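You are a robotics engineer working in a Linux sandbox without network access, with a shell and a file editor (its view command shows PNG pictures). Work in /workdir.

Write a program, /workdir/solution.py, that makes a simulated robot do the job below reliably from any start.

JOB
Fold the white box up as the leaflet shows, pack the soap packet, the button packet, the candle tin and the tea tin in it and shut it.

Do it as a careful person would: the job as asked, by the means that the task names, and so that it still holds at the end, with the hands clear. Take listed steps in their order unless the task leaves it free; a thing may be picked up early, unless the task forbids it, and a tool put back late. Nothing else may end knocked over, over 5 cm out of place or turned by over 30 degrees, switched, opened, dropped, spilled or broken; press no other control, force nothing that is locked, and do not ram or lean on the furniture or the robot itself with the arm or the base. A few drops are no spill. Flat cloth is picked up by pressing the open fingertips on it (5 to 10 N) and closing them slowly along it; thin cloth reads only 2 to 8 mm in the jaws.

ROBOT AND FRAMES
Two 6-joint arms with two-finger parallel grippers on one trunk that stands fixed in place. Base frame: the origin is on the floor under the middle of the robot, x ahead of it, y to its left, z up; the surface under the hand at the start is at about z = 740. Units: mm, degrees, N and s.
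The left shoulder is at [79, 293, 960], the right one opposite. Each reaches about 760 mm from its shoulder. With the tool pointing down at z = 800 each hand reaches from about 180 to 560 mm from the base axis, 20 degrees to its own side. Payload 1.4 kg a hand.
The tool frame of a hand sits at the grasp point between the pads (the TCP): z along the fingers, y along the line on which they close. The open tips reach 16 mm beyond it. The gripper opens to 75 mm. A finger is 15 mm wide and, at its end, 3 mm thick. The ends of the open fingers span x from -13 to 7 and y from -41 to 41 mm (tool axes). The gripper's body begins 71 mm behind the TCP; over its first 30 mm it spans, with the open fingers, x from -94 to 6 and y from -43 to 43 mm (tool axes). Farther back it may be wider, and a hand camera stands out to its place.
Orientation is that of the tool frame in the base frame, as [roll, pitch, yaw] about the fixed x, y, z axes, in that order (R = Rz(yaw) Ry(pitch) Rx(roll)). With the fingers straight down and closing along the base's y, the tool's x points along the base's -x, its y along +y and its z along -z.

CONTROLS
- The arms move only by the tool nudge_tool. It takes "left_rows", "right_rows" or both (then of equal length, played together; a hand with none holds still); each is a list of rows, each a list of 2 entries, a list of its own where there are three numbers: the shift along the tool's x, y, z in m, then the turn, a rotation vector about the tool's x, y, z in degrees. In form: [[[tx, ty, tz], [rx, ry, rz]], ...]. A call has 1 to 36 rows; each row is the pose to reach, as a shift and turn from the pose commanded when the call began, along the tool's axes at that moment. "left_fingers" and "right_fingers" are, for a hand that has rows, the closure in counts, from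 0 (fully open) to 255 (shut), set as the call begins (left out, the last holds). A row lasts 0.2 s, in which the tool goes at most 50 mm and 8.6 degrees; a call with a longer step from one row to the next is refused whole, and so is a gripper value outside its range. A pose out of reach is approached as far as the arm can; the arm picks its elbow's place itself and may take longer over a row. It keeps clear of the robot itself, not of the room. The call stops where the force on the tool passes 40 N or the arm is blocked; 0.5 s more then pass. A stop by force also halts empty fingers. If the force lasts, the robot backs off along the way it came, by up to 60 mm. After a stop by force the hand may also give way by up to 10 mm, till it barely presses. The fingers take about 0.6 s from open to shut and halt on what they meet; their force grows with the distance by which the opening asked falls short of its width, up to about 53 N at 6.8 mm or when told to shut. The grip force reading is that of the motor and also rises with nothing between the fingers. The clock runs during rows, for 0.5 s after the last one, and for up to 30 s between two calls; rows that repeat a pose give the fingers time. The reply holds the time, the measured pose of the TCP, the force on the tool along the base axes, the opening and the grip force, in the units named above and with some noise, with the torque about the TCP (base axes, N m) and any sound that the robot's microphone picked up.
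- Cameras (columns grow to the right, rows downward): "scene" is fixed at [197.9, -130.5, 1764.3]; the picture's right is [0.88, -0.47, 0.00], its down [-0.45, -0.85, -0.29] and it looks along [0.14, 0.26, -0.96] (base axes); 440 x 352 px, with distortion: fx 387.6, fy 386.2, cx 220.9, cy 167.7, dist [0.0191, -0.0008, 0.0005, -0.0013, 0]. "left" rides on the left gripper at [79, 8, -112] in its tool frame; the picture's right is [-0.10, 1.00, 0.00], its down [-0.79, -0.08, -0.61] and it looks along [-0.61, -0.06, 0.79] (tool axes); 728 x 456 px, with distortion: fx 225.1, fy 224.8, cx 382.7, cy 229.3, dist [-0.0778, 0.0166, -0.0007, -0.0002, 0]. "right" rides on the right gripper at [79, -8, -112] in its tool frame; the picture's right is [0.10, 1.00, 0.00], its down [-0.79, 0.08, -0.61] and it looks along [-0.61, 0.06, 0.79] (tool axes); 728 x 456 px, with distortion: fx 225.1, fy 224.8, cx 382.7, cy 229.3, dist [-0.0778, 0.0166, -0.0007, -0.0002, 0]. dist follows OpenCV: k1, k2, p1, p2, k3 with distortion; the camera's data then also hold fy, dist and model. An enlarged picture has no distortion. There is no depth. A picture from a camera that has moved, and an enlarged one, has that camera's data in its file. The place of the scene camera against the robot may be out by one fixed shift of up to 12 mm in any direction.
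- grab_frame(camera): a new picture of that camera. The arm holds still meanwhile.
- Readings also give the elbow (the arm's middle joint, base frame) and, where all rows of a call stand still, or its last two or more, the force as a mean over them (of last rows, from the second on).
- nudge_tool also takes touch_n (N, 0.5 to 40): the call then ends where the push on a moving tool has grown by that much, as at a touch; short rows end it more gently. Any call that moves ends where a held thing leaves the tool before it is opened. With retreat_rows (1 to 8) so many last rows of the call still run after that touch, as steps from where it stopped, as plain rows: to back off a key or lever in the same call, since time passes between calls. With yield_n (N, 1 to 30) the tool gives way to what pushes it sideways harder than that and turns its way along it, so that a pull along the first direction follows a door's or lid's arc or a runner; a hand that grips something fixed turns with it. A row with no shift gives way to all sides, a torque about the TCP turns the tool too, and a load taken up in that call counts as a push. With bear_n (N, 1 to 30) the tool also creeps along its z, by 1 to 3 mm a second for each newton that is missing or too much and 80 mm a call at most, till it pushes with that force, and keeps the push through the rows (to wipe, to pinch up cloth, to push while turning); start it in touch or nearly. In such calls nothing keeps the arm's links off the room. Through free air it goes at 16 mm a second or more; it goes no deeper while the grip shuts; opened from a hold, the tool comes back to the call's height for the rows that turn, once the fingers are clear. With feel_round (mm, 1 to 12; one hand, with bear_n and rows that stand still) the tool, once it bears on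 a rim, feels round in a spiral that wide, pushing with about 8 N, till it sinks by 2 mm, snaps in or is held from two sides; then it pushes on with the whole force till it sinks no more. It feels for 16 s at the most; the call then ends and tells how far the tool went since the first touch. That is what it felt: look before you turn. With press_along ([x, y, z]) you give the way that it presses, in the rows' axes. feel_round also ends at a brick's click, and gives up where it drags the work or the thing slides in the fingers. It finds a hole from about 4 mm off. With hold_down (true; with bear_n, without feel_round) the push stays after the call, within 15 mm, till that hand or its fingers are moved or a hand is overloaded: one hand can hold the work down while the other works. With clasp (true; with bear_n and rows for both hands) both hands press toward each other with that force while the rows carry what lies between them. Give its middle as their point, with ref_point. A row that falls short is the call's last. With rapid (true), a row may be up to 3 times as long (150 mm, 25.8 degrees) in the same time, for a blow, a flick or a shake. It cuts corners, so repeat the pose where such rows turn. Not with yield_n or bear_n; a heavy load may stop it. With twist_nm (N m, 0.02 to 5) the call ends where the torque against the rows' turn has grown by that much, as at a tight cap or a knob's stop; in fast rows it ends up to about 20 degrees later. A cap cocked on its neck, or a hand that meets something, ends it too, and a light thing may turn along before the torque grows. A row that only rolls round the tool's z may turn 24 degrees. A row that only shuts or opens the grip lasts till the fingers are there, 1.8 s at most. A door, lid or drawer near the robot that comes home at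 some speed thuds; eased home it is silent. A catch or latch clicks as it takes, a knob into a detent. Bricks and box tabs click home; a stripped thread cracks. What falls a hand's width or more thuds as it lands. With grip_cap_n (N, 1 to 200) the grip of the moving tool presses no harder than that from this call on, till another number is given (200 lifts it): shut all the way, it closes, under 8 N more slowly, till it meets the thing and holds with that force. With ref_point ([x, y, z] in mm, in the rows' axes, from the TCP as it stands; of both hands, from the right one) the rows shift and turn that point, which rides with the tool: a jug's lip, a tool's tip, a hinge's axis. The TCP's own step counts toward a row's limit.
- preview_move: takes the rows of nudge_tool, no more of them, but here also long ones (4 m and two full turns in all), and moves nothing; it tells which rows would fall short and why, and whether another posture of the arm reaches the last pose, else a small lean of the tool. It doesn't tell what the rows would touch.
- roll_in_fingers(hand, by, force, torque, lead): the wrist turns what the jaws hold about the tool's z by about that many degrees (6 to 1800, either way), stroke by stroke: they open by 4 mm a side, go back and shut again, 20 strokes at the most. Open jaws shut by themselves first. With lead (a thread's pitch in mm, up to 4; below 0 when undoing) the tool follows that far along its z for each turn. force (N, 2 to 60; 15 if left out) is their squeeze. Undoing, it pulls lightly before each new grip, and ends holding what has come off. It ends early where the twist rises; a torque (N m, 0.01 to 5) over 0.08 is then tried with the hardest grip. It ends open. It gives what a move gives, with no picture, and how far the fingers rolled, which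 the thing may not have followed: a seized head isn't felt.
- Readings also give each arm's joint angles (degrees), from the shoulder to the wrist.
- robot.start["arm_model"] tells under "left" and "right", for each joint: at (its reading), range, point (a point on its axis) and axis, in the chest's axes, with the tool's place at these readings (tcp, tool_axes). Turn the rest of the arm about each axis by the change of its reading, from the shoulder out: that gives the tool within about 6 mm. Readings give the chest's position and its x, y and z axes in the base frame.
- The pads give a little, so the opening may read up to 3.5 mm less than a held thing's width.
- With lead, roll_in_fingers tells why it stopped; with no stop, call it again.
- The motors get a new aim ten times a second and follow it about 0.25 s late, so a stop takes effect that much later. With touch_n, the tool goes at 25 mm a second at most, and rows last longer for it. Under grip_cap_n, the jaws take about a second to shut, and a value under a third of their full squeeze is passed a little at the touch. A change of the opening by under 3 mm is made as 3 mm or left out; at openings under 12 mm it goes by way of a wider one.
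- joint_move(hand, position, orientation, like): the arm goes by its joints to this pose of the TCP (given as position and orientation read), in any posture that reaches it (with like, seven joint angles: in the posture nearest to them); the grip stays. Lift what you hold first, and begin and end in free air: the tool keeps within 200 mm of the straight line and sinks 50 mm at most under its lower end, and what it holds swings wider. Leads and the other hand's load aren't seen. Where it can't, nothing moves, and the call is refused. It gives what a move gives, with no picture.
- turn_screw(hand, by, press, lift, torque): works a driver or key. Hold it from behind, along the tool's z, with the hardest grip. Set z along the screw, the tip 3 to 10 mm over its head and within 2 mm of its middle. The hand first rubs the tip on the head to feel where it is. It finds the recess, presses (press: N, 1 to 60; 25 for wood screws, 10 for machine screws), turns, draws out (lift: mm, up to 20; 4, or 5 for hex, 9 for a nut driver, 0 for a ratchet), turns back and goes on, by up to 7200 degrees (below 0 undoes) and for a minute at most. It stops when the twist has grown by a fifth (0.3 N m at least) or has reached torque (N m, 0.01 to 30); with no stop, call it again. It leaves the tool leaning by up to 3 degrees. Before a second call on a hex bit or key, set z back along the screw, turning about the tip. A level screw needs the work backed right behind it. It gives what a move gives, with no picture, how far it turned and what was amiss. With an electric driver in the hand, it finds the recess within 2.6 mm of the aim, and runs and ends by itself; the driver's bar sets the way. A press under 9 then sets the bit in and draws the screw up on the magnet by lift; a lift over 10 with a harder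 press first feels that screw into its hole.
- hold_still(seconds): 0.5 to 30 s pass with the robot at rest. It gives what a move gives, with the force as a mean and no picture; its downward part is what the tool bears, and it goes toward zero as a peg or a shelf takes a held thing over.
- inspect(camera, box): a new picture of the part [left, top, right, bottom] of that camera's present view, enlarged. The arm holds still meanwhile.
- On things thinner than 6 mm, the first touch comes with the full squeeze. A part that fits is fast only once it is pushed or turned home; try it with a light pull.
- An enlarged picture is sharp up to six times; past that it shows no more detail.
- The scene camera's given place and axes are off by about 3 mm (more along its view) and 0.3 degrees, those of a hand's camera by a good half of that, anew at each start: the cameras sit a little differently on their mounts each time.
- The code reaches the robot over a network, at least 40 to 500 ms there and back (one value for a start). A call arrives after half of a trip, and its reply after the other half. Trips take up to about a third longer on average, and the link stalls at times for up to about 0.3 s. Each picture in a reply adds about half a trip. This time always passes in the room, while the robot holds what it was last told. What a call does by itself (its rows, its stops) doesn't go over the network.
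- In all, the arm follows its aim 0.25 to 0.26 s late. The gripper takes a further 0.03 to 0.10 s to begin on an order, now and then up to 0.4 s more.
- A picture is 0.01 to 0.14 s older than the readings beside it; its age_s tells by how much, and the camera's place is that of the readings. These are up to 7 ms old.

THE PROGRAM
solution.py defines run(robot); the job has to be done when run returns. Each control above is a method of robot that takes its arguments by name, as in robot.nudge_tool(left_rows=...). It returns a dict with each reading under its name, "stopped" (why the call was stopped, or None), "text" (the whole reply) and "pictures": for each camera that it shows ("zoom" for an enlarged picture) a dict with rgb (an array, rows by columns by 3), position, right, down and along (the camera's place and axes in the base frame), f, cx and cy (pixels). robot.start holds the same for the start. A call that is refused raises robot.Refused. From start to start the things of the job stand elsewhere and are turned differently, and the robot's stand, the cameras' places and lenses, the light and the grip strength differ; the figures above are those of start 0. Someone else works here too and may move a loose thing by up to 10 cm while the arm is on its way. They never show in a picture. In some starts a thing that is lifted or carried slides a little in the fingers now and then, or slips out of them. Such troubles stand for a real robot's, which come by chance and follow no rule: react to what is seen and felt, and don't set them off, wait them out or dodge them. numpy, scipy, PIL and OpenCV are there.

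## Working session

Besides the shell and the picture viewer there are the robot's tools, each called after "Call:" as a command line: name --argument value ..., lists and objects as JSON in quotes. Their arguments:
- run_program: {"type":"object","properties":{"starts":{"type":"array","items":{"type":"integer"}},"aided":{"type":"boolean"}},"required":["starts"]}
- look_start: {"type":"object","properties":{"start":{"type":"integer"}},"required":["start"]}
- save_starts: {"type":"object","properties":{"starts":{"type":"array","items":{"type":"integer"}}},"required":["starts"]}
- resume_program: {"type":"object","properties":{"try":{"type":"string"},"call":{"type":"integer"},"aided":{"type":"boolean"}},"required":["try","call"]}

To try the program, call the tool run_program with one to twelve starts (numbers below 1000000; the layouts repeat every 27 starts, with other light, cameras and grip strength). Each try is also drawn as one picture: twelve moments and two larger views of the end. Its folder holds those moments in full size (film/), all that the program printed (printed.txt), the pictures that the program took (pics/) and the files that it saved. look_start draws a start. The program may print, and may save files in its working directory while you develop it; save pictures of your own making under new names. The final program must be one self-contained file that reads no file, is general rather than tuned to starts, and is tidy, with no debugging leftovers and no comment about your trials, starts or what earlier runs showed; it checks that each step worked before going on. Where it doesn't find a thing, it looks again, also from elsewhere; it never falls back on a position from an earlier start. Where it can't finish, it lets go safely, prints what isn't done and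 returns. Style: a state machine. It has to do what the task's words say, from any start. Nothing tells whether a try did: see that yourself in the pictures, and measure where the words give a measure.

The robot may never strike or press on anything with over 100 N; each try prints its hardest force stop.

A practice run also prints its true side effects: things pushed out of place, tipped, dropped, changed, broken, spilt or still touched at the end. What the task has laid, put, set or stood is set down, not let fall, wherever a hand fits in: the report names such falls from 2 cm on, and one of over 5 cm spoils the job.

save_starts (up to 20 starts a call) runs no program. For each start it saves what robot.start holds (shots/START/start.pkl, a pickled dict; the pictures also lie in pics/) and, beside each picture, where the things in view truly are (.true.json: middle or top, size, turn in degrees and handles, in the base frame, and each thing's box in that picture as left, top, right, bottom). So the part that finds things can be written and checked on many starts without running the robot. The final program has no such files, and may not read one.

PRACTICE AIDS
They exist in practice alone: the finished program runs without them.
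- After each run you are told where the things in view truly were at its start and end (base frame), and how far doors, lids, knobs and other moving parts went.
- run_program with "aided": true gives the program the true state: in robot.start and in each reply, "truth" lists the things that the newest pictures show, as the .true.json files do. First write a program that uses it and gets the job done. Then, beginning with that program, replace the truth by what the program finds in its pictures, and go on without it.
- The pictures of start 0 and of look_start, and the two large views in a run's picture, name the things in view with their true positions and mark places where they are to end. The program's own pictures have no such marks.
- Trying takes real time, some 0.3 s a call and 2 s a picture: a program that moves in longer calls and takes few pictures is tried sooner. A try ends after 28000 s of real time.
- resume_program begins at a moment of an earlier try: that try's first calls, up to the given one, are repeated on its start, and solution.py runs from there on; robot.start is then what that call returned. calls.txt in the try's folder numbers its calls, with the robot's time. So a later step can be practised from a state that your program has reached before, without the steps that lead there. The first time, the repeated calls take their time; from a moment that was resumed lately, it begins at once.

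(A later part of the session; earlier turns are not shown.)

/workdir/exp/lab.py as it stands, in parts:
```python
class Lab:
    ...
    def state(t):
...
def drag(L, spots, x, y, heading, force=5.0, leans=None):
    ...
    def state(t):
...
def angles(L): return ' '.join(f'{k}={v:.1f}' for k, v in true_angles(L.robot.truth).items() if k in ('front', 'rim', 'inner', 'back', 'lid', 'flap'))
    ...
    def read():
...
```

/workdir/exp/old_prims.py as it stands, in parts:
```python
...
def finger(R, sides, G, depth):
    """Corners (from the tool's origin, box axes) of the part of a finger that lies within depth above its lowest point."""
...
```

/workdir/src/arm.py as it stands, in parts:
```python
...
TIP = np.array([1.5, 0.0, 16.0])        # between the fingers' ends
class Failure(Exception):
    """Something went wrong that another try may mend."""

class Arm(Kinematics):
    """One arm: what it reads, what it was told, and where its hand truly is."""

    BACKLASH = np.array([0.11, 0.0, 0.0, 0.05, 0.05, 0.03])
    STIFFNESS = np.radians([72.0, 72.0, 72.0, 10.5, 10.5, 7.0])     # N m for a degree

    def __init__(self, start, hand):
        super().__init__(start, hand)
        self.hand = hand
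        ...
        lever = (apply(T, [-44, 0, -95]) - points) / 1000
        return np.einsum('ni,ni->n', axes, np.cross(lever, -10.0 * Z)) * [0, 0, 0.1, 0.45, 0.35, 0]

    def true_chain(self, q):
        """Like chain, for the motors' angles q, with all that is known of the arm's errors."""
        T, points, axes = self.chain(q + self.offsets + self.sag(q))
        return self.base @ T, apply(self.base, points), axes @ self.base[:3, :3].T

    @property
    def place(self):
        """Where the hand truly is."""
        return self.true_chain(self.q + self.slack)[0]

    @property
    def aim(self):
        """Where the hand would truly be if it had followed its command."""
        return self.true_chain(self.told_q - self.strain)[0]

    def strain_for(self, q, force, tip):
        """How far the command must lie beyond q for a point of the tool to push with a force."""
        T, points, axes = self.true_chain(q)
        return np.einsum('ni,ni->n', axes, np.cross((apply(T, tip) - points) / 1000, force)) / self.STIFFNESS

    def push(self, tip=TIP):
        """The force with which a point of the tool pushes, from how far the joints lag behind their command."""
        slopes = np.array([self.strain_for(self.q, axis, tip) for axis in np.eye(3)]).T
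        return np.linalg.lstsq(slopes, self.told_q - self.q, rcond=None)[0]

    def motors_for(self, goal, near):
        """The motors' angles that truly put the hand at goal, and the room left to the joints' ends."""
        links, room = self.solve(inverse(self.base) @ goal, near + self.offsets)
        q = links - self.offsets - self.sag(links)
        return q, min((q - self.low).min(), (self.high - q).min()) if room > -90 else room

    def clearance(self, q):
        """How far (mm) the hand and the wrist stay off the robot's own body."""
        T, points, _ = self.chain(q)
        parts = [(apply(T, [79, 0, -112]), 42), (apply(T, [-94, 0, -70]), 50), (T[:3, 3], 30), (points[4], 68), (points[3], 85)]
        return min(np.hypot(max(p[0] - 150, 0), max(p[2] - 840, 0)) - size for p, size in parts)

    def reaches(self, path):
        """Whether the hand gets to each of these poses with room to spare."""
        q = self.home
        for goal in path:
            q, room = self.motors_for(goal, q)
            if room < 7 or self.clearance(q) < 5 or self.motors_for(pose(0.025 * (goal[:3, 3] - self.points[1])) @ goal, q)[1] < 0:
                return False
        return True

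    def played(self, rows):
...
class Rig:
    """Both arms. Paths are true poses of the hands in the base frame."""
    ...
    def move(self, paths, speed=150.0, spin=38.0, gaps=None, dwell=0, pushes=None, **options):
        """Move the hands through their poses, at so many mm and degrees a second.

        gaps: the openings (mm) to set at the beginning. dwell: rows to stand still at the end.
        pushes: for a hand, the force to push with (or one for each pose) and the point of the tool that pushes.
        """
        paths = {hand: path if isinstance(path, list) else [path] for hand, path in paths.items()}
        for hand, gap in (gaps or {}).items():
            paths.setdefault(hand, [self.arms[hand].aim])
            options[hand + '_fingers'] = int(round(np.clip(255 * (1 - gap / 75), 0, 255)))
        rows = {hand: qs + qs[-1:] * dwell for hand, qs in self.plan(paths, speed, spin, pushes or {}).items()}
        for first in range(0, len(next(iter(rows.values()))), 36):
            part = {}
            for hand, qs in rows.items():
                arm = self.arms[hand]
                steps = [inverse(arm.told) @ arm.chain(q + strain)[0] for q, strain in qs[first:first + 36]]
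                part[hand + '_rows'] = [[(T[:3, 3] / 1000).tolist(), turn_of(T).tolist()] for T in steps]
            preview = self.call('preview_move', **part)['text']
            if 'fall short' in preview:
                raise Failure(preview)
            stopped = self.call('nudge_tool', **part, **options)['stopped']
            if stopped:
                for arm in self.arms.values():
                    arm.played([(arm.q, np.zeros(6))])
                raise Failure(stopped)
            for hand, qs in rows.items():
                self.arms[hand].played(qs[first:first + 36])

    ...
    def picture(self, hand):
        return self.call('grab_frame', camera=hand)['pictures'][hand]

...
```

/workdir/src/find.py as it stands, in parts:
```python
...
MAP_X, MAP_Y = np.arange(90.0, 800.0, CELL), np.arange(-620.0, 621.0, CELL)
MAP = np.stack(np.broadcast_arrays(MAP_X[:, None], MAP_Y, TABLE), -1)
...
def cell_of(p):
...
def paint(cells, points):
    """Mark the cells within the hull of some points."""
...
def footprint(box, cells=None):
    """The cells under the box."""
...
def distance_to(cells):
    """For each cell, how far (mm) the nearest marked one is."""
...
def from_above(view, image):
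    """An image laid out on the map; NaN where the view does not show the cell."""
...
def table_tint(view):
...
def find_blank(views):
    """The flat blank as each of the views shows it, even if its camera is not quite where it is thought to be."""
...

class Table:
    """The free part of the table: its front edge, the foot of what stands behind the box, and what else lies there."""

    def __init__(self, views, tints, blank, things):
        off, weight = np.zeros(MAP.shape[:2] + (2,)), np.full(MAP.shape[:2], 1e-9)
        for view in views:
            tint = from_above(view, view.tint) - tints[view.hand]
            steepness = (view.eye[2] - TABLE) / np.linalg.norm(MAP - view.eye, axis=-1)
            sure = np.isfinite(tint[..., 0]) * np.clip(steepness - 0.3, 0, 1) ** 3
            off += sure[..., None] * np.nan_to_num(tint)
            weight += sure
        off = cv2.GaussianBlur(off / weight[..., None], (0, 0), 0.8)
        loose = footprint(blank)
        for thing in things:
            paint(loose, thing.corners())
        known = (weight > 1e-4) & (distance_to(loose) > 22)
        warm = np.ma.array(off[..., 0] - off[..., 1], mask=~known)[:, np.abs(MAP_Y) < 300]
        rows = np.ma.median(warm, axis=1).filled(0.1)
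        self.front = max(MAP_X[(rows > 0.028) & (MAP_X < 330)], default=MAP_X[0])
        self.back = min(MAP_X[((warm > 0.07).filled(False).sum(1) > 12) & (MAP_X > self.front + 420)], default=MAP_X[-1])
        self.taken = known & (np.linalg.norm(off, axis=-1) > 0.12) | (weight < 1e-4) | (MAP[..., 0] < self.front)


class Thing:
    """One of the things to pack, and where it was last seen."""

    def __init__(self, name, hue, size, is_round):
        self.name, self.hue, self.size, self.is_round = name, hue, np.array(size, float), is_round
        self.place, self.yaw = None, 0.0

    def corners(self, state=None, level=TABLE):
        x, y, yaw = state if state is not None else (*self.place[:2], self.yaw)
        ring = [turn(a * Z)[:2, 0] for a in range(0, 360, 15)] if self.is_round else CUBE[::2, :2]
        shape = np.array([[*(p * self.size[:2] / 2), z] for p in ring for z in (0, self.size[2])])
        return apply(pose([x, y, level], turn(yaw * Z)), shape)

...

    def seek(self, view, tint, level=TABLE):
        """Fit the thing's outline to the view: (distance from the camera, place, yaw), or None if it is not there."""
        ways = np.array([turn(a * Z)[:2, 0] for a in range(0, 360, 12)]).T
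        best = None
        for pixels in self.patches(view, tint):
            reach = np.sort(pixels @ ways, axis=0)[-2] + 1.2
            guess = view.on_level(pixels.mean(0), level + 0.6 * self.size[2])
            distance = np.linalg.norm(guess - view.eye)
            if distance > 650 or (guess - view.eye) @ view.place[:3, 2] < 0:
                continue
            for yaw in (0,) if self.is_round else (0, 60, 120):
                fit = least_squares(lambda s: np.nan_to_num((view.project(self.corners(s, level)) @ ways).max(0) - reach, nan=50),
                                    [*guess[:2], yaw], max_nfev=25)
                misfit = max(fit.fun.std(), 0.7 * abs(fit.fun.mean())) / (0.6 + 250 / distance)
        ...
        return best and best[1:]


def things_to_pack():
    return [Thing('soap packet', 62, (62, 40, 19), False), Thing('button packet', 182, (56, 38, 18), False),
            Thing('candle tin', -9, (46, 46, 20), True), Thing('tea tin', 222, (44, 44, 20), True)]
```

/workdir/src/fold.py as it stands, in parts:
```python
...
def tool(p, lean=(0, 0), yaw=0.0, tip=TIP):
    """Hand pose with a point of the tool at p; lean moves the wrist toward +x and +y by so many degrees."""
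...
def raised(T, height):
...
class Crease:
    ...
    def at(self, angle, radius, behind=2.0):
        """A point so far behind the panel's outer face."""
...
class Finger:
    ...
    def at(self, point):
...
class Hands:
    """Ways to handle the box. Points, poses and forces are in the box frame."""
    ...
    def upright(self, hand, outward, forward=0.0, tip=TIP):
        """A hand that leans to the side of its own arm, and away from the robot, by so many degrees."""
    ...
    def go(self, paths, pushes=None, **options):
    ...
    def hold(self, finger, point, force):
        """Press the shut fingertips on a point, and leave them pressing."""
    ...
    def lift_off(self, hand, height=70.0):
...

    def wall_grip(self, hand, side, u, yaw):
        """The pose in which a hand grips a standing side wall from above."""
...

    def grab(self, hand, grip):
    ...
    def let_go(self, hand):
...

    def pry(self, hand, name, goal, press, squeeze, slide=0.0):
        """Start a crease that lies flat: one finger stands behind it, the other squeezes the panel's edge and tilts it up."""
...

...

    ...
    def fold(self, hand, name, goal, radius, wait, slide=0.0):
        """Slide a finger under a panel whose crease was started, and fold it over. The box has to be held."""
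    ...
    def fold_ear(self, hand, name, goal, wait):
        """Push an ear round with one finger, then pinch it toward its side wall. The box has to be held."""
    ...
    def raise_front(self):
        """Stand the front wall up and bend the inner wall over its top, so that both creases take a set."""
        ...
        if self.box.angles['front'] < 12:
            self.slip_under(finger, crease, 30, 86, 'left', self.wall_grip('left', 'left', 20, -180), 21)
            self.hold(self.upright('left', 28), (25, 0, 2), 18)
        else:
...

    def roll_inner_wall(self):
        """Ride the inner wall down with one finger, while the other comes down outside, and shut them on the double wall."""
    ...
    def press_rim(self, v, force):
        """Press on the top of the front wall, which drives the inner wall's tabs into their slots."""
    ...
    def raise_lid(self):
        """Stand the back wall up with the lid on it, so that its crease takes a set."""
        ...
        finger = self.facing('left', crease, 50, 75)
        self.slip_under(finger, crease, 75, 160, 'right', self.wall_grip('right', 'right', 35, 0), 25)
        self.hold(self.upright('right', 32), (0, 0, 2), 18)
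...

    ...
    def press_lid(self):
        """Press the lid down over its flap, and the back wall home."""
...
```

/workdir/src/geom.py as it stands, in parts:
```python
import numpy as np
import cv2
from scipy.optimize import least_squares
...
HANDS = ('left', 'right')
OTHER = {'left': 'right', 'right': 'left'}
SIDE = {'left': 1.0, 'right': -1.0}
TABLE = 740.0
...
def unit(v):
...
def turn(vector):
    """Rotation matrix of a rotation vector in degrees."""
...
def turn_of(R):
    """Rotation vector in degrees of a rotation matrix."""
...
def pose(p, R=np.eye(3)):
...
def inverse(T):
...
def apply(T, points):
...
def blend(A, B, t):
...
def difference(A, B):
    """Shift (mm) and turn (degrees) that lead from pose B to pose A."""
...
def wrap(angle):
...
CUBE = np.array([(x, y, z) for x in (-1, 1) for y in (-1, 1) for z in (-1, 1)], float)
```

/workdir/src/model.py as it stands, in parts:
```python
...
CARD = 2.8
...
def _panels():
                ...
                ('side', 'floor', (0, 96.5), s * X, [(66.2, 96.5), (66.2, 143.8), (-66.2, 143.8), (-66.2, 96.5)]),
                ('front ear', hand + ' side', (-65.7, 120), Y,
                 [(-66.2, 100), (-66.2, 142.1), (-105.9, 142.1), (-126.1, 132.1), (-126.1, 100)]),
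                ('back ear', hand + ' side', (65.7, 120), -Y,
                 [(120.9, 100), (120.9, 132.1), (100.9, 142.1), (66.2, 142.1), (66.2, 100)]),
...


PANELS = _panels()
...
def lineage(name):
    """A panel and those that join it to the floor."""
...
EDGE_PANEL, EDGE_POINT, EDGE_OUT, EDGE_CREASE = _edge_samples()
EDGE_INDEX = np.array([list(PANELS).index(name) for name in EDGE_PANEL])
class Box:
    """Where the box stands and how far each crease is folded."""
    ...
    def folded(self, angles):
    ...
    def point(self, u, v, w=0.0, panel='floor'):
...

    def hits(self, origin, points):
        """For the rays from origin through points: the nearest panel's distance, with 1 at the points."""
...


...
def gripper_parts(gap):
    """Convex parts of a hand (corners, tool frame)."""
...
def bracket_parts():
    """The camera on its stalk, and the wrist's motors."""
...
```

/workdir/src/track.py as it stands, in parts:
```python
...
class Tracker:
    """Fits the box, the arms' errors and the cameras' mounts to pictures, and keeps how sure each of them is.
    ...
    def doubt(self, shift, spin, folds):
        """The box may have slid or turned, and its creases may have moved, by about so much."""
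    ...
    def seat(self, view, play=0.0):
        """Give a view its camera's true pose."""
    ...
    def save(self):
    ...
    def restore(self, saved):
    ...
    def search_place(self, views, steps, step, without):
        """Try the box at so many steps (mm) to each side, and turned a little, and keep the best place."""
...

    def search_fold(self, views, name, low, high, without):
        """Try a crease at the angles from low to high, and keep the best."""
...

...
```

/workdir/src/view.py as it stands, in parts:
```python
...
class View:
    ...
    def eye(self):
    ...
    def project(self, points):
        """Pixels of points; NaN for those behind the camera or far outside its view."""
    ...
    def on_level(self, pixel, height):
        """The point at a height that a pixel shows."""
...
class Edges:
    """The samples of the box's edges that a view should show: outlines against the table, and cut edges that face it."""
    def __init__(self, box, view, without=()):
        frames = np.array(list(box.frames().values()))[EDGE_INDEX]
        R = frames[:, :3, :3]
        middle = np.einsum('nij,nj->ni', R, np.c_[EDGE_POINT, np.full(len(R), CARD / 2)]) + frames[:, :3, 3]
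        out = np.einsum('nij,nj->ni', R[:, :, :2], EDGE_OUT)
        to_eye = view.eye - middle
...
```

View /workdir/pics/m.png

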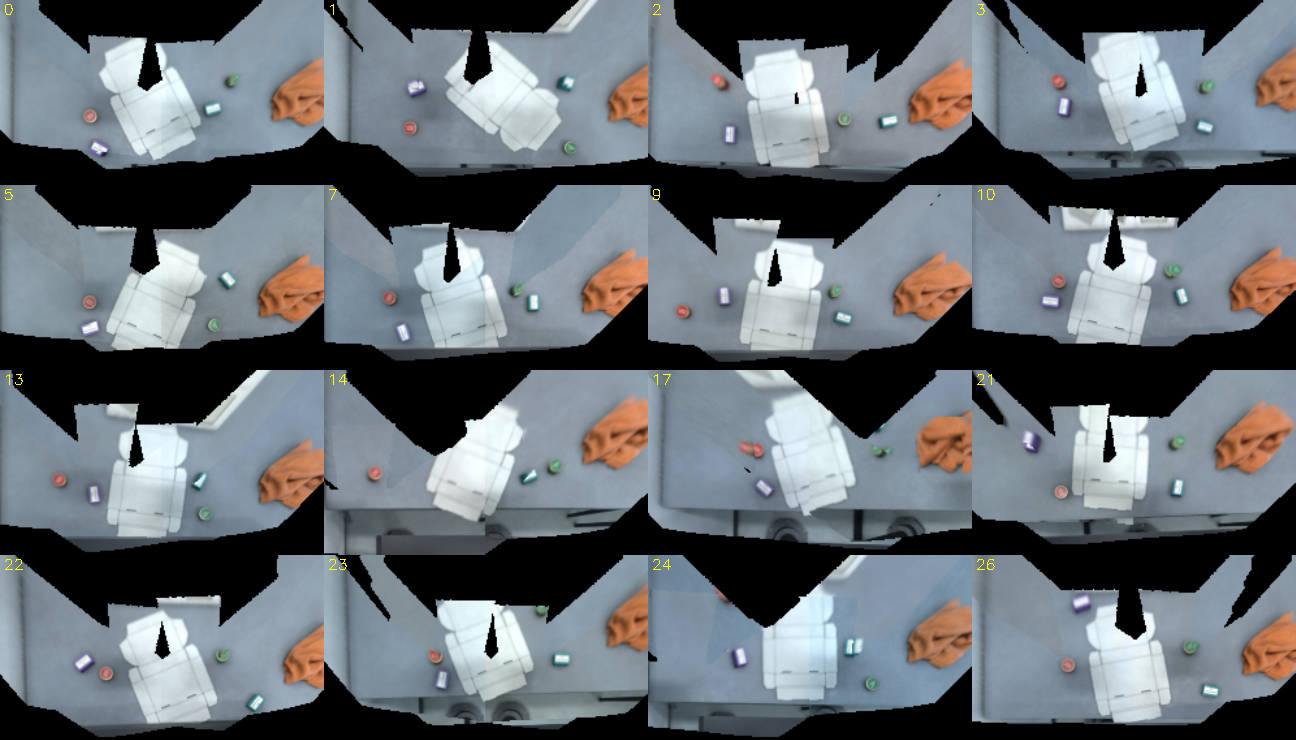

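```bash
cd /workdir && python3 - <<'E'
import re
def sub(fn, a, b):
    s=open(fn).read(); assert s.count(a)==1,(fn,a[:50],s.count(a)); open(fn,'w').write(s.replace(a,b))
def cut(fn, a, z, b):
    s=open(fn).read(); i=s.index(a); j=s.index(z,i) if z else len(s); open(fn,'w').write(s[:i]+b+s[j:])

# model: all edge points
sub('src/model.py', '''    def hits(self, origin, points):''', '''    def edges(self):
        """Points along the edges of all panels."""
        frames = np.array(list(self.frames().values()))[EDGE_INDEX]
        return np.einsum('nij,nj->ni', frames[:, :3, :3], np.c_[EDGE_POINT, np.full(len(frames), CARD / 2)]) + frames[:, :3, 3]

    def hits(self, origin, points):''')
sub('src/view.py', '''        frames = np.array(list(box.frames().values()))[EDGE_INDEX]
        R = frames[:, :3, :3]
        middle = np.einsum('nij,nj->ni', R, np.c_[EDGE_POINT, np.full(len(R), CARD / 2)]) + frames[:, :3, 3]
''', '''        R, middle = np.array(list(box.frames().values()))[EDGE_INDEX, :3, :3], box.edges()
''')
cut('src/track.py', '    def search_fold(', None, '''    def search_folds(self, views, choice, without):
        """Try each set of angles, and keep the best."""
        boxes = [self.box.folded(angles) for angles in choice]
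        blur = 2.4 if len(choice) > 60 else 1.2
        scores = [sum(Edges(box, view, without).scores(np.eye(4)[None], blur)[0] for view in views) for box in boxes]
        self.box = boxes[np.argmax(scores)]

    def follow(self, views, choices, far=False):
        """Find the box again after it was handled. Each of the choices lists the angles that some creases may have."""
        def beyond(names):
            return [panel for panel in PANELS if set(lineage(panel)) & names]

        for view in views:
            self.seat(view)
        names = [{name for angles in choice for name in angles} for choice in choices]
        handled = left = set().union(*names)
        if far:
            self.search_place(views, 14, 8.0, beyond(left))
        self.search_place(views, 7, 3.0, beyond(left))
        for choice, settled in zip(choices, names):
            left = left - settled
            self.search_folds(views, choice, beyond(left))
        self.doubt(15.0, 6.0, {name: 3.0 if name in handled or abs(angle) > 3 else 0.2 for name, angle in self.box.angles.items()})
        return self.fit(views, (5, 3, 2))


def span(ranges, step=3.0):
    """All sets of angles within the given ranges of some creases."""
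    return [dict(zip(ranges, angles)) for angles in product(*(np.arange(low, high + 1, step) for low, high in ranges.values()))]
''')
sub('src/geom.py','import numpy as np\n','from collections import Counter\nfrom itertools import product\n\nimport numpy as np\n')

cut('src/find.py','class Table:','class Thing:','''class Table:
    """The table's front edge, the foot of what stands behind the box, and the cells where other things lie."""

    def __init__(self, views, tints, blank, things):
        loose = footprint(blank)
        for thing in things:
            paint(loose, thing.corners())
        apart = distance_to(loose) > 22
        off, steps, weight = np.zeros(MAP.shape[:2] + (2,)), np.zeros(MAP.shape[:2]), np.full(MAP.shape[:2], 1e-9)
        for view in views:
            tint, light = from_above(view, view.tint) - tints[view.hand], from_above(view, view.light)
            step = np.abs(np.roll(light, 2, 0) - np.roll(light, -2, 0))
            steepness = (view.eye[2] - TABLE) / np.linalg.norm(MAP - view.eye, axis=-1)
            sure = np.isfinite(step) * np.clip(steepness - 0.3, 0, 1) ** 3
            off += sure[..., None] * np.nan_to_num(tint)
            steps += sure * np.nan_to_num(np.minimum(step / 0.12, 1))
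            weight += sure
        off, self.seen = cv2.GaussianBlur(off / weight[..., None], (0, 0), 0.8), weight > 1e-4
        middle = self.seen & apart & (np.abs(MAP_Y) < 380)
        edge = (steps / weight * middle).sum(1) / np.maximum(middle.sum(1), 50)
        self.front = max(MAP_X[(edge > 0.6) & (MAP_X < 330)], default=MAP_X[0]) - 8
        white = (middle & (off[..., 0] - off[..., 1] > 0.07) & (np.linalg.norm(off, axis=-1) < 0.3)).sum(1) > 10
        self.back = min(MAP_X[white & (MAP_X > self.front + 420)], default=MAP_X[-1])
        self.taken = self.seen & apart & (np.linalg.norm(off, axis=-1) > 0.15) & (MAP[..., 0] > self.front)


''')
cut('src/find.py','    def corners(','    def seek(','''    @property
    def frame(self):
        return pose(self.place, turn(self.yaw * Z))

    def corners(self, frame=None):
        ring = [turn(a * Z)[:2, 0] for a in range(0, 360, 15)] if self.is_round else CUBE[::2, :2]
        shape = np.array([[*(p * self.size[:2] / 2), z] for p in ring for z in (0, self.size[2])])
        return apply(self.frame if frame is None else frame, shape)

    def colour(self, view, tint):
        """The pixels of the thing's colour, and those of any strong colour."""
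        off = view.tint - tint
        strong = (np.hypot(off[..., 0], off[..., 1]) > 0.2) & (view.light > np.median(view.light) - 1.0) & (view.hidden == 0)
        own = strong & (np.abs(wrap(np.degrees(np.arctan2(off[..., 1], off[..., 0])) - self.hue)) < 15)
        return cv2.morphologyEx(own.astype(np.uint8), cv2.MORPH_OPEN, np.ones((2, 2), np.uint8)), strong

    def shows_within(self, view, tint, points):
        """How many pixels within the hull of some points have the thing's colour."""
        pixels, hull = view.project(points), np.zeros(view.hidden.shape, np.uint8)
        if np.isfinite(pixels).all():
            cv2.fillConvexPoly(hull, cv2.convexHull(np.round(pixels).astype(np.int32)), 1)
        return int((hull & self.colour(view, tint)[0]).sum())

    def patches(self, view, tint):
        """The pixels of each patch of the thing's colour that is in full view."""
        own, strong = self.colour(view, tint)
        _, labels, stats, _ = cv2.connectedComponentsWithStats(cv2.dilate(own, np.ones((9, 9), np.uint8)))
        border = cv2.dilate(np.pad(view.hidden[1:-1, 1:-1], 1, constant_values=1), np.ones((3, 3), np.uint8)) > 0
        for k in np.argsort(-stats[1:, cv2.CC_STAT_AREA])[:4] + 1:
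            patch = (labels == k) & strong
            if patch.sum() > 50 and (patch & border).sum() < 4:
                yield np.argwhere(patch)[:, ::-1]

''')
cut('src/find.py','    def seek(','def things_to_pack','''    def seek(self, view, tint):
        """Fit the thing's outline to the view: (distance from the camera, place, yaw), or None if it is not there."""
        ways = np.array([turn(a * Z)[:2, 0] for a in range(0, 360, 12)]).T

        def misfits(state):
            corners = view.project(self.corners(pose([*state[:2], TABLE], turn(state[2] * Z))))
            return np.nan_to_num((corners @ ways).max(0) - reach, nan=50)

        best = None
        for pixels in self.patches(view, tint):
            reach = np.sort(pixels @ ways, axis=0)[-2] + 1.2
            guess = view.on_level(pixels.mean(0), TABLE + 0.6 * self.size[2])
            distance = np.linalg.norm(guess - view.eye)
            if distance > 650 or (guess - view.eye) @ view.place[:3, 2] < 0:
                continue
            for yaw in (0,) if self.is_round else (0, 60, 120):
                fit = least_squares(misfits, [*guess[:2], yaw], max_nfev=25)
                misfit = max(fit.fun.std(), 0.7 * abs(fit.fun.mean())) / (0.6 + 250 / distance)
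                if misfit < 1 and (best is None or misfit < best[0]):
                    best = misfit, distance, np.array([*fit.x[:2], TABLE]), fit.x[2]
        return best and best[1:]


''')

sub('src/fold.py','''    def pry(self, hand''','''    def drag(self, places):
        """Slide the flat blank through some places, with two fingertips pressed on it."""
        across, fingers, spots, paths, pushes = 80 * places[len(places) // 2][1, :3], {}, {}, {}, {}
        for hand, arm in self.arms.items():
            spots[hand] = 20 * X + SIDE[hand] * across
            track = np.array([apply(place, spots[hand]) for place in places])
            lean = first(lean for lean in product(range(0, -40, -6), [15 * SIDE[hand]])
                         if arm.reaches([tool(p, lean) for p in (track[0] + 70 * Z, track[-1] + 70 * Z)]))
            fingers[hand], paths[hand] = self.upright(hand, 15, lean[0]), [tool(p, lean) for p in track]
            pushes[hand] = np.array([2.4 * unit(way) - 6.0 * Z for way in np.gradient(track, axis=0) + 1e-6]), TIP
        self.go({hand: [finger.at(spots[hand] + w * Z) for w in (62, 10)] for hand, finger in fingers.items()},
                gaps=dict.fromkeys(HANDS, 0), grip_cap_n=200)
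        for force in (1.0, 6.0):
            self.rig.move({hand: paths[hand][0] for hand in HANDS}, speed=30, dwell=1, pushes=dict.fromkeys(HANDS, (-force * Z, TIP)))
        self.tracker.box = Box(places[-1], self.box.angles)
        self.rig.move(paths, speed=50, dwell=1, pushes=pushes)
        lags = {hand: (paths[hand][-1] - arm.place)[:3, 3] * [1, 1, 0] for hand, arm in self.arms.items()}
        self.rig.move({hand: pose(lags[hand]) @ paths[hand][-1] for hand in HANDS}, speed=50, dwell=1,
                      pushes={hand: (forces[-1], TIP) for hand, (forces, _) in pushes.items()})
        ends = {hand: paths[hand][-1] for hand in HANDS}
        self.rig.move(ends, pushes=dict.fromkeys(HANDS, (-6.0 * Z, TIP)))
        self.rig.move({hand: [T, raised(T, 62)] for hand, T in ends.items()})

    def wall_to_grip(self, places):
        """The hand and its grip on a side wall that take the tray through the most of these places, and how many."""
        for count in range(len(places), 1, -1):
            for hand, side, u, yaw in product(('right', 'left'), ('right', 'left'), (15, -25), (0, 180)):
                grip = self.wall_grip(side, u, yaw)
                way = [place @ grip for place in places[:count]]
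                if self.arms[hand].reaches([raised(way[0], 58), *way, raised(way[-1], 48)]):
                    return hand, grip, count
        raise Failure('no hand reaches a side wall')

    def shift(self, hand, grip, places):
        """Take the tray by a side wall and slide it through some places."""
        self.grab(hand, grip)
        self.tracker.box = Box(places[-1], self.box.angles)
        self.rig.move({hand: [place @ grip for place in places]}, speed=70, spin=30, dwell=1)
        self.let_go(hand)

    def pry(self, hand''')
s=open('src/fold.py').read()
s=s.replace("def wall_grip(self, hand, side, u, yaw)","def wall_grip(self, side, u, yaw)").replace("self.wall_grip('left', 'left', 20, -180)","self.wall_grip('left', 20, -180)").replace("self.wall_grip('right', 'right', 35, 0)","self.wall_grip('right', 35, 0)")
open('src/fold.py','w').write(s)
sub('src/arm.py','''class Arm(Kinematics):''','''def first(options):
    """The first of the ways that are within reach."""
    for option in options:
        return option
    raise Failure('that is out of reach')


class Arm(Kinematics):''')
s=open('src/arm.py').read()
s=s.replace("for first in range(0, len(next(iter(rows.values()))), 36):","for begin in range(0, len(next(iter(rows.values()))), 36):").replace("qs[first:first + 36]","qs[begin:begin + 36]")
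open('src/arm.py','w').write(s)
E
cat > src/scene.py <<'E'


# ---------------------------------------------------------------- looking and getting about

def sight(distance):
    """The point of the tool that lies so far along the part of its camera's view that the fingers leave free."""
    return np.array([79 - 0.174 * distance, 0, -112 + 0.985 * distance])


class Scene:
    """What is known of the box, the things and the table; the looks that keep it up to date; and ways through the air."""

    # place over the table, lean and yaw of the left hand, in which it looks at the flat blank to learn its arm's errors
    SURVEY = [((390, 110, 150), (0, 10), 0), ((340, 130, 70), (-10, 35), -45), ((500, 90, 70), (-25, 25), 20),
              ((470, 120, 110), (0, 15), -60), ((340, 80, 60), (-25, 20), 10), ((410, 100, 60), (10, 20), -10)]
    LOOKS = [(290, 20), (340, 10), (320, 34)]       # distance and outward lean

    def __init__(self, rig):
        self.rig, self.arms, self.tracker = rig, rig.arms, Tracker(rig)
        self.things, self.table, self.tints = things_to_pack(), None, {}
        self.views = [self.tracker.view(hand, rig.robot.start['pictures'][hand]) for hand in HANDS]
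        self.choices = []                           # what the creases may have done since the last look

    @property
    def box(self):
        return self.tracker.box

    def obstacles(self, without):
        """Points on everything that a hand must not run into."""
        points = [self.box.edges()] if self.box else [np.zeros((1, 3))]
        if self.table:
            points.append(MAP[::2, ::2][self.table.taken[::2, ::2]] + 45 * Z)
        for thing in self.things:
            if thing is not without and thing.place is not None:
                points.append(MAP[paint(np.zeros(MAP.shape[:2], np.uint8), thing.corners()) > 0] + thing.size[2] * Z)
        return np.concatenate(points)

    def rise(self, T, gap, points, beside, below):
        """How far a hand has to rise from a pose to stay clear of the points, by so much beside and below it."""
        parts = gripper_parts(gap) + bracket_parts() + [np.array([[-32, -gap / 2, 0], [32, gap / 2, 16]])] * (below > 0)
        low, high = np.array([(part.min(0), part.max(0)) for part in parts]).transpose(1, 0, 2)
        low, high = low - [beside, beside, np.inf], high + [beside, beside, below]
        points = points[np.linalg.norm(points - T[:3, 3], axis=1) < 260]
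        for height in range(0, 200, 8):
            local = apply(inverse(raised(T, height)), points)[:, None]
            if not ((local > low) & (local < high)).all(2).any():
                break
        return height

    def fly(self, goals, without=None, **options):
        """Move hands through their goals, and over whatever lies on the way. A last goal may be close to things."""
        points, paths = self.obstacles(without), {}
        for hand, stops in goals.items():
            arm, way = self.arms[hand], [self.arms[hand].aim]
            for stop in stops if isinstance(stops, list) else [stops]:
                start, d = way[-1], difference(stop, way[-1])
                steps = int(max(np.linalg.norm(d[:3]) / 28, np.linalg.norm(d[3:]) / 7)) + 1
                way += [blend(start, stop, (k + 1) / steps) for k in range(steps)]
            gap = max(arm.gap, options.get('gaps', {}).get(hand, 0))
            heights = np.pad([self.rise(T, gap, points, 14, 22) for T in way], 1)
            paths[hand] = [raised(T, heights[k:k + 3].max()) for k, T in enumerate(way)] + way[-1:]
        self.rig.move(paths, **options)

    def park(self, *hands):
        self.fly({hand: tool((320, SIDE[hand] * 290, TABLE + 160), (0, SIDE[hand] * 10)) for hand in hands})

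    def watch(self, targets, distance, outward, yaw=0.0):
        """Let each of some hands take a picture of its target."""
        def viewpoints(hand):
            for lean, nearer in product(range(0, -50, -8), (0, 30)):
                yield tool(targets[hand], (lean, SIDE[hand] * outward), SIDE[hand] * yaw, sight(distance - nearer))

        self.fly({hand: first(T for T in viewpoints(hand) if self.arms[hand].reaches([T])) for hand in targets}, dwell=1)
        self.views = [self.tracker.view(hand, self.rig.picture(hand)) for hand in targets]
        return self.views

    def notice(self, views):
        """Note where the views show the things that are still to be packed; gives those that they show."""
        shown = []
        for thing in self.things:
            sightings = [] if thing.packed else list(filter(None, (thing.seek(view, self.tints[view.hand]) for view in views)))
            if sightings:
                _, thing.place, thing.yaw = min(sightings, key=lambda sighting: sighting[0])
                shown.append(thing)
        return shown

    def survey(self):
        """Find the flat blank, learn the arms' errors from its edges, and map the table."""
        tracker, views, prior = self.tracker, list(self.views), self.tracker.save()
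        self.tints = {view.hand: table_tint(view) for view in views}
        apparent = find_blank(views)
        tracker.box = apparent[0]
        if tracker.fit(views, (12, 7, 4, 3, 2), apparent) < 0.5:
            tracker.restore(prior)
            self.watch({hand: np.array([400, SIDE[hand] * 60, TABLE]) for hand in HANDS}, 340, 15)
            raise Failure('the flat box is not in sight')
        middle = self.box.point(56, 0)
        offset = np.array([np.clip(middle[0] - 423, -60, 10), np.clip(middle[1], -70, 70), TABLE])
        for p, (forward, outward), yaw in self.SURVEY:
            self.fly({hand: tool(offset + np.multiply(p, [1, s, 1]), (forward, s * outward), s * yaw) for hand, s in SIDE.items()},
                     dwell=1)
            views += [tracker.view(hand, self.rig.picture(hand)) for hand in HANDS]
            tracker.fit(views[-2:], (16, 10, 6, 4, 3, 2))
        views += self.watch({hand: np.array([400, SIDE[hand] * 330, TABLE]) for hand in HANDS}, 340, -10, 30)
        tracker.spread = prior[1].copy()
        if tracker.fit(views, (3, 2, 2)) < 0.6:
            tracker.restore(prior)
            raise Failure('the pictures of the flat box do not agree')
        self.table = Table(views, self.tints, self.box, self.notice(views))

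    def look(self, u=20.0):
        """Look at the box, about the point u of its middle line, and bring its model up to date."""
        known, higher = self.tracker.save(), max(self.box.edges()[:, 2].max() - TABLE - 100, 0)
        for distance, outward in self.LOOKS:
            target = self.box.point(u, 0)
            views = self.watch({hand: target + SIDE[hand] * 50 * Y for hand in HANDS}, distance + higher, outward)
            for far in (False, True):
                if self.tracker.follow(views, self.choices, far) > 0.5:
                    self.choices = []
                    self.notice(views)
                    return
                self.tracker.restore(known)
        raise Failure('the box is not as expected')

    def locate(self, thing):
        """Look at a thing from close by, and search the table for it if it is not where it was."""
        places = [np.array([x, y, TABLE]) for x, y in product((270, 420, 570), (-380, -200, 0, 200, 380))]
        if thing.place is not None:
            places = [thing.place] + sorted(places, key=lambda p: np.linalg.norm(p - thing.place))
        for place in places:
            hand = 'left' if place[1] > 0 else 'right'
            self.park(OTHER[hand])
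            if thing in self.notice(self.watch({hand: place}, 260 if place is places[0] else 320, 0)):
                if np.linalg.norm(thing.place - place) < 60 or thing in self.notice(self.watch({hand: thing.place}, 260, 0)):
                    return
        raise Failure(f'the {thing.name} is not in sight')


# ---------------------------------------------------------------- carrying things

class Porter:
    """Picks the things up and sets them down."""

    OPENING, HEIGHT = 70.0, 6.0         # of the fingers before they grip, and of their ends over the thing's foot

    def __init__(self, scene):
        self.scene, self.rig, self.arms = scene, scene.rig, scene.arms
        self.load = None                # the hand that holds a thing, the thing, and the hand's pose in the thing's frame

    def grips(self, thing, hand, upright):
        """Poses of a hand, in the thing's frame, in which it can take the thing where it lies; the best come first."""
        arm, points = self.arms[hand], self.scene.obstacles(thing)
        way = thing.place - arm.points[1]
        natural = np.degrees(np.arctan2(way[1], way[0])) / 2 - thing.yaw
        turns = range(0, 360, 20) if thing.is_round else (0, 180) if upright else (0, 180, 90, 270)
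        for lean, yaw in sorted(product((0,) if upright else (0, -12, -24, -34, 12, 24), turns), key=lambda option: (
                2 * abs(option[0]) + abs(wrap(option[1] - natural)) / 3 + 100 * (not thing.is_round and option[1] % 180 > 0))):
            grip = pose(np.zeros(3), turn(yaw * Z)) @ tool(self.HEIGHT * Z, (lean, 0))
            T = thing.frame @ grip
            if arm.reaches([raised(T, 60), T]) and not self.scene.rise(T, self.OPENING, points, 3, 0):
                yield grip

    def pick(self, thing, hand, grip):
        """Take a thing, once the camera has shown it between the fingers."""
        scene, arm, T = self.scene, self.arms[hand], thing.frame @ grip
        width = abs(grip[:2, 1]) @ thing.size[:2] if not thing.is_round else thing.size[0]
        scene.fly({hand: raised(T, 34)}, thing, gaps={hand: 75 if width > 50 else self.OPENING}, grip_cap_n=200, dwell=1)
        for height in (34, 0):
            place, yaw = thing.place, thing.yaw
            if thing not in scene.notice([scene.tracker.view(hand, self.rig.picture(hand))]):
                raise Failure(f'the {thing.name} is no longer under the hand')
            turned = 0.0 if thing.is_round else wrap(2 * (thing.yaw - yaw)) / 2
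            thing.yaw = yaw + turned
            if np.linalg.norm(thing.place - place) > (14 if height else 7) or abs(turned) > 15:
                raise Failure(f'the {thing.name} has moved')
            T = thing.frame @ grip
            trailing = np.clip(arm.aim - arm.place, -6, 6)[:3, 3] * [1, 1, 0]
            self.rig.move({hand: [pose(trailing) @ raised(T, w) for w in (height, 0)]}, speed=50, dwell=1)
        grip = inverse(thing.frame) @ arm.place
        if abs(self.rig.grip(hand, 0, 12) - width + 1.5) > 4.5:
            raise Failure(f'the {thing.name} is not well between the fingers')
        self.load = hand, thing, pose(-(apply(grip, TIP) @ grip[:3, 1]) * grip[:3, 1]) @ grip

    def put(self, frame, via=()):
        """Carry the load by some points, and set it down."""
        hand, thing, grip = self.load
        arm, T = self.arms[hand], frame @ grip
        gap, start = arm.gap, raised(arm.aim, 32)
        self.rig.move({hand: start}, speed=80)
        stops = [tool(p, tip=TIP) for p in via] + [raised(T, 32)]
        self.scene.fly({hand: stops}, thing, speed=120, dwell=1)
        trailing = np.clip(arm.aim - arm.place, -6, 6)[:3, 3] * [1, 1, 0]
        if abs(arm.gap - gap) > 4:
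            raise Failure(f'the {thing.name} has slipped')
        self.rig.move({hand: [pose(trailing) @ raised(T, w) for w in (28, 8)]}, speed=60)
        self.rig.move({hand: pose(trailing) @ T}, speed=25, dwell=2, pushes={hand: (-2.0 * Z, TIP)})
        if (arm.place - T)[2, 3] > 7:
            raise Failure(f'the {thing.name} does not come down')
        self.load, thing.place, thing.yaw = None, frame[:3, 3], turn_of(frame)[2]
        self.rig.move({hand: pose(trailing) @ T})
        self.rig.grip(hand, gap + 8)
        self.rig.move({hand: raised(arm.aim, 60)}, speed=80)

    def free_places(self, thing, busy):
        """Places for a thing, the best first: out of the way of the work and of all else, in easy reach, and near."""
        table, cells = self.scene.table, busy | self.scene.table.taken | ~self.scene.table.seen
        for other in self.scene.things:
            if other is not thing and other.place is not None:
                cells = cells | (np.linalg.norm(MAP - other.place, axis=-1) < 42)
        easy = (np.hypot(MAP[..., 0] - 60, np.abs(MAP[..., 1]) - 300) < 445) & (np.abs(MAP[..., 1]) < 470)
        easy &= (MAP[..., 0] > max(table.front + 50, 225)) & (MAP[..., 1] * thing.place[1] >= 0)
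        merit = np.minimum(distance_to(cells), 58) - 0.04 * np.linalg.norm(MAP - thing.place, axis=-1)
        return MAP[easy][np.argsort(-merit[easy])[:40:4]]

    def put_aside(self, thing, busy):
        """Move a thing to a free place."""
        self.scene.locate(thing)
        hand = 'left' if thing.place[1] > 0 else 'right'
        options = ((grip, pose(place, turn(yaw * Z))) for grip in self.grips(thing, hand, False)
                   for place in self.free_places(thing, busy) for yaw in self.yaws(thing, grip))
        grip, frame = first((grip, frame) for grip, frame in options
                            if self.arms[hand].reaches([raised(frame @ grip, 60), frame @ grip]))
        self.pick(thing, hand, grip)
        self.put(frame)

    @staticmethod
    def yaws(thing, grip):
        """Yaws of a thing that leave its long side along x, or a round one in the hand that closes along y."""
        held = np.degrees(np.arctan2(-grip[0, 1], grip[1, 1]))
        return [-held] if thing.is_round else sorted((0, 180), key=lambda yaw: abs(wrap(yaw + held)))
E
sed -i 's/self.place, self.yaw = None, 0.0/self.place, self.yaw, self.packed = None, 0.0, False/' src/find.py
cat > src/job.py <<'E'


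# ---------------------------------------------------------------- the job

def both(name, angle):
    return {f'{hand} {name}': angle for hand in HANDS}


WALLED = both('side', 90) | both('front ear', 90) | both('back ear', 90)
TRAY = WALLED | {'front': 90, 'rim': 90, 'inner': 90}
SHUT = TRAY | both('wing', 92) | {'back': 88, 'lid': 89, 'flap': 90}

# For each place that the box is worked on: where the hands come low there (u from and to, v to both sides),
# and how the box is folded when it leaves.
STATIONS = {'walls': ((-135, 135, 178), WALLED), 'front': ((-262, -170, 45), TRAY),
            'wings': ((140, 240, 180), TRAY | both('wing', 90)), 'lid': ((240, 325, 45), SHUT)}
SPOTS = {'soap packet': (27, -50), 'button packet': (-20, -50), 'candle tin': (17, 58), 'tea tin': (-12, 10)}
TRAY_ROOM = CUBE * [62, 92, 12] + [3, 0, 14]


def route(box, goal, back):
    """Places of the box on its way to a goal, turning about its middle and staying short of x = back."""
    middle, shape = pose(56 * X), apply(inverse(box.place), box.edges())
    d = difference(goal @ middle, box.place @ middle)
    steps = int(max(np.linalg.norm(d[:3]) / 25, abs(d[5]) / 7.5, 1)) + 1
    places = [blend(box.place @ middle, goal @ middle, (k + 1) / steps) @ inverse(middle) for k in range(steps)]
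    return [box.place] + [pose(-max(apply(place, shape)[:, 0].max() - back, 0) * X) @ place for place in places]


class Job:
    """The state machine. Each state looks at what is there, does the next piece of its step, and names the next state."""

    STEPS = {'survey': 'find the flat box', 'sides': 'fold the sides up', 'ears': 'fold the ears in',
             'front': 'fold the front wall and roll the inner wall in', 'tabs': 'press the tabs home',
             'wings': "fold the lid's wings", 'flap': "fold the lid's flap", 'lid': 'raise the lid',
             'pack': 'pack the things', 'shut': 'shut the box'}

    def __init__(self, robot):
        self.rig = Rig(robot)
        self.scene = Scene(self.rig)
        self.hands, self.porter = Hands(self.rig, self.scene.tracker), Porter(self.scene)
        self.state, self.tries, self.troubles = 'survey', Counter(), Counter()

    @property
    def box(self):
        return self.scene.box

    def run(self):
        while self.state != 'done':
            try:
                self.state = getattr(self, self.state)()
            except Failure as failure:
                print(f'Trouble while trying to {self.STEPS[self.state]}: {failure}')
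                self.troubles[self.state] += 1
                self.back_off()
                if isinstance(failure, Exhausted) or self.troubles[self.state] > 8:
                    steps = list(self.STEPS)
                    print('Not done:', '; '.join(self.STEPS[step] for step in steps[steps.index(self.state):]))
                    return
        print('The box is folded, packed and shut.')

    def attempt(self, what, limit, *choices):
        """Count a try at something, note what it may do to the creases, and give the number of earlier tries."""
        if self.tries[what] >= limit:
            raise Exhausted(f'could not {what} in {limit} tries')
        self.tries[what] += 1
        self.scene.choices = list(choices)
        return self.tries[what] - 1

    def back_off(self):
        """Stop pushing, set down what is carried, draw both hands out of the work, and make their commands known again."""
        arms = self.rig.arms
        for step in (lambda: self.rig.move({hand: arm.place for hand, arm in arms.items()}), self.porter.give_back,
                     lambda: self.rig.move({}, gaps={hand: max(arm.gap + 6, 24) for hand, arm in arms.items()}, dwell=3),
                     lambda: self.hands.withdraw('left'), lambda: self.hands.withdraw('right'), self.rig.settle):
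            try:
                step()
            except Failure as failure:
                print('Trouble while backing off:', failure)

    # ---- where the box is worked on

    def station(self, name):
        front, back = self.scene.table.front, self.scene.table.back
        x, y, heading = {'walls': (np.clip(back - 298, 292, max(front + 90, 340)), 0, 0), 'front': (max(front + 75, 335), 0, 90),
                         'wings': (max(front + 5, 248), 0, 0), 'lid': (max(front + 70, 325), -60, 90)}[name]
        return pose([x, y, TABLE], turn(heading * Z))

    def work_area(self, name):
        """The cells that the box and the hands will sweep, from the way to this station on."""
        box, cells, names = self.box, footprint(self.box), list(STATIONS)
        for name in names[names.index(name):]:
            (near, far, wide), folds = STATIONS[name]
            for place in route(box, self.station(name), self.scene.table.back - 6):
                footprint(Box(place, box.angles), cells)
            box = Box(self.station(name), folds)
            paint(cells, apply(box.place, [(u, v, 0) for u in (near, far) for v in (-wide, wide)]))
        return cells > 0

    def ready_at(self, name, u):
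        """Look at the box. If a thing is in the way or the box is not at its station, see to that and give False."""
        self.scene.look(u)
        busy = self.work_area(name)
        room = distance_to(busy)
        for thing in self.scene.things:
            if thing.place is None:
                self.scene.locate(thing)
            if not thing.packed and min(room[cell_of(p)] for p in thing.corners()) < 10 and self.tries[f'move the {thing.name}'] < 4:
                self.attempt(f'move the {thing.name}', 4)
                self.porter.put_aside(thing, busy)
                return False
        places = route(self.box, self.station(name), self.scene.table.back - 6)
        off = difference(places[-1], self.box.place)
        if np.linalg.norm(off[:2]) < 16 and abs(off[5]) < 6:
            return True
        self.attempt(f'bring the box to where its {name} can be folded', 10)
        if min(self.box.angles[hand + ' side'] for hand in HANDS) < 60:
            stages = np.ceil(abs(off[5]) / 46 + 0.01)
            self.hands.drag(places[:1 + int(np.ceil((len(places) - 1) / stages))])
        else:
            hand, grip, count = self.hands.wall_to_grip(places)
            self.scene.park(OTHER[hand])
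            self.hands.shift(hand, grip, places[:count])
        return False

    def fold_panel(self, hand, name, holder, pry, fold):
        """Start a panel's crease if it lies flat, or else hold the box down and fold the panel over."""
        angle = self.box.angles[name]
        if angle < 3.5:
            self.attempt(f'start the crease of the {name}', 6, span({name: (0, 45)}, 1.5))
            self.hands.pry(hand, name, **pry)
        else:
            again = self.attempt(f'fold the {name}', 5, span({name: (0, 110)}))
            self.hands.hold(*holder)
            self.hands.fold(hand, name, **fold | {'goal': fold['goal'] + 3 * again})
            self.hands.lift_off(OTHER[hand])

    # ---- the states

    def survey(self):
        self.scene.survey()
        return 'sides'

    def sides(self):
        if not self.ready_at('walls', 20):
            return 'sides'
        for hand, s in SIDE.items():
            if self.box.angles[hand + ' side'] < 72:
                self.fold_panel(hand, hand + ' side', (self.hands.upright(OTHER[hand], 20), (0, -s * 25, 2), 14),
                                dict(goal=24, press=22, squeeze=14), dict(goal=140, radius=39, wait=8))
                return 'sides'
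        return 'ears'

    def ears(self):
        for (hand, s), (ear, enough, goal) in product(SIDE.items(), (('back', 83, 156), ('front', 77, 150))):
            name, side = f'{hand} {ear} ear', self.box.angles[hand + ' side']
            if self.box.angles[name] < enough:
                again = self.attempt(f'fold the {name}', 4, span({hand + ' side': (side - 12, 96)}), span({name: (0, 114)}))
                self.hands.hold(self.hands.upright(OTHER[hand], 25), (0, -s * 35, 2), 14)
                self.hands.fold_ear(hand, name, goal + 3 * again, 3 + 3 * again)
                self.hands.lift_off(OTHER[hand])
                self.scene.look()
                return 'ears'
        return 'front'

    def front(self):
        if not self.ready_at('front', -40):
            return 'front'
        now = self.box.angles
        if now['rim'] + now['inner'] > 150:
            return 'tabs'
        shapes = [span({'front': (0, 96), 'rim': (0, 84)}, 6), span({'inner': (0, 90)}), span({'front': (0, 96)}),
                  [{}, TRAY, TRAY | {'rim': 72, 'inner': 107}]]
        if now['front'] < 25 or now['rim'] < 15:
            self.attempt('raise the front wall', 4, *shapes)
            self.hands.raise_front()
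        else:
            self.attempt('roll the inner wall in', 4, *shapes)
            self.hands.roll_inner_wall()
        return 'front'

    def tabs(self):
        if self.rig.heard.count('click') >= 2 and self.box.angles['rim'] > 78:
            return 'wings'
        again = self.attempt('press the tabs home', 6, [TRAY | {'rim': rim, 'inner': 180 - rim} for rim in range(66, 97, 6)])
        self.hands.press_rim((0, -45, 45)[again % 3], 18 + again)
        self.scene.look(-40)
        return 'tabs'

    def wings(self):
        if not self.ready_at('wings', 130):
            return 'wings'
        for hand, s in SIDE.items():
            if self.box.angles[hand + ' wing'] < 86:
                self.fold_panel(hand, hand + ' wing', (self.hands.upright(OTHER[hand], 22, -12), (185, -s * 10, 2), 16),
                                dict(goal=29, press=22, squeeze=14, slide=4 * s), dict(goal=156, radius=32, wait=5, slide=4 * s))
                return 'wings'
        return 'flap'

    def flap(self):
        if not self.ready_at('lid', 150):
            return 'flap'
        if self.box.angles['flap'] > 44:
            return 'lid'
        self.fold_panel('left', 'flap', (self.hands.upright('right', 27), (185, 0, 2), 20),
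                        dict(goal=29, press=24, squeeze=15), dict(goal=106, radius=32, wait=0))
        return 'flap'

    def lid(self):
        if self.box.angles['back'] > 22:
            return 'pack'
        self.attempt('raise the lid', 4, span({'back': (0, 66), 'lid': (0, 60)}, 6), span({'back': (0, 66)}), span({'lid': (0, 60)}))
        self.hands.raise_lid()
        self.scene.look(80)
        return 'lid'

    def pack(self):
        if not self.ready_at('lid', 40):
            return 'pack'
        for thing in self.scene.things:
            room = apply(self.box.place, TRAY_ROOM)
            thing.packed = max(thing.shows_within(view, self.scene.tints[view.hand], room) for view in self.scene.views) > 30
            if not thing.packed:
                self.attempt(f'pack the {thing.name}', 7)
                self.pack_one(thing)
                return 'pack'
        return 'shut'

    def pack_one(self, thing):
        self.scene.locate(thing)
        hand, spot = 'left' if thing.place[1] > 0 else 'right', self.box.point(*SPOTS[thing.name], CARD)
        grip = next(self.porter.grips(thing, hand, True), None)
        if grip is None:
            self.porter.put_aside(thing, self.work_area('lid'))
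            return
        self.porter.pick(thing, hand, grip)
        around = [self.box.point(u, -150, 45) for u in (250, 130)] if hand == 'left' else []
        self.porter.put(pose(spot, turn((turn_of(self.box.place)[2] - 90 + self.porter.yaws(thing, grip)[0]) * Z)), around)

    def shut(self):
        now = self.box.angles
        if now['lid'] > 83 and now['back'] > 82:
            self.scene.park(*HANDS)
            return 'done'
        self.attempt('shut the box', 6, span({'back': (24, 90), 'lid': (0, 90)}, 6), span({'lid': (0, 92)}), [{}, SHUT])
        if now['lid'] > 68 and now['back'] > 72:
            self.hands.press_lid()
        else:
            self.hands.shut()
        self.scene.look()
        return 'shut'


def run(robot):
    Job(robot).run()
E
python3 - <<'E'
import os; os.chdir('/workdir')
def sub(fn, a, b):
    s=open(fn).read(); assert s.count(a)==1,(fn,a[:50],s.count(a)); open(fn,'w').write(s.replace(a,b))
sub('src/arm.py','def first(options):','''class Exhausted(Failure):
    """Something was tried as often as makes sense."""


def first(options):''')
sub('src/fold.py','''    def wall_grip(''','''    def withdraw(self, hand):
        """Draw a hand back along its fingers, and up, if it is low."""
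        arm = self.arms[hand]
        if apply(arm.place, TIP)[2] < TABLE + 110:
            back = arm.aim @ pose(-30 * Z)
            self.rig.move({hand: [back, raised(back, 35)]}, speed=60)

    def wall_grip(''')
sub('src/scene.py','''    def free_places(''','''    def give_back(self):
        """Set a load down where it was taken, unless it has left the fingers."""
        if self.load:
            hand, thing, _ = self.load
            try:
                if self.arms[hand].gap > 30:
                    self.put(thing.frame)
            finally:
                self.load = None

    def free_places(''')
E
```

```text
(no output)
```

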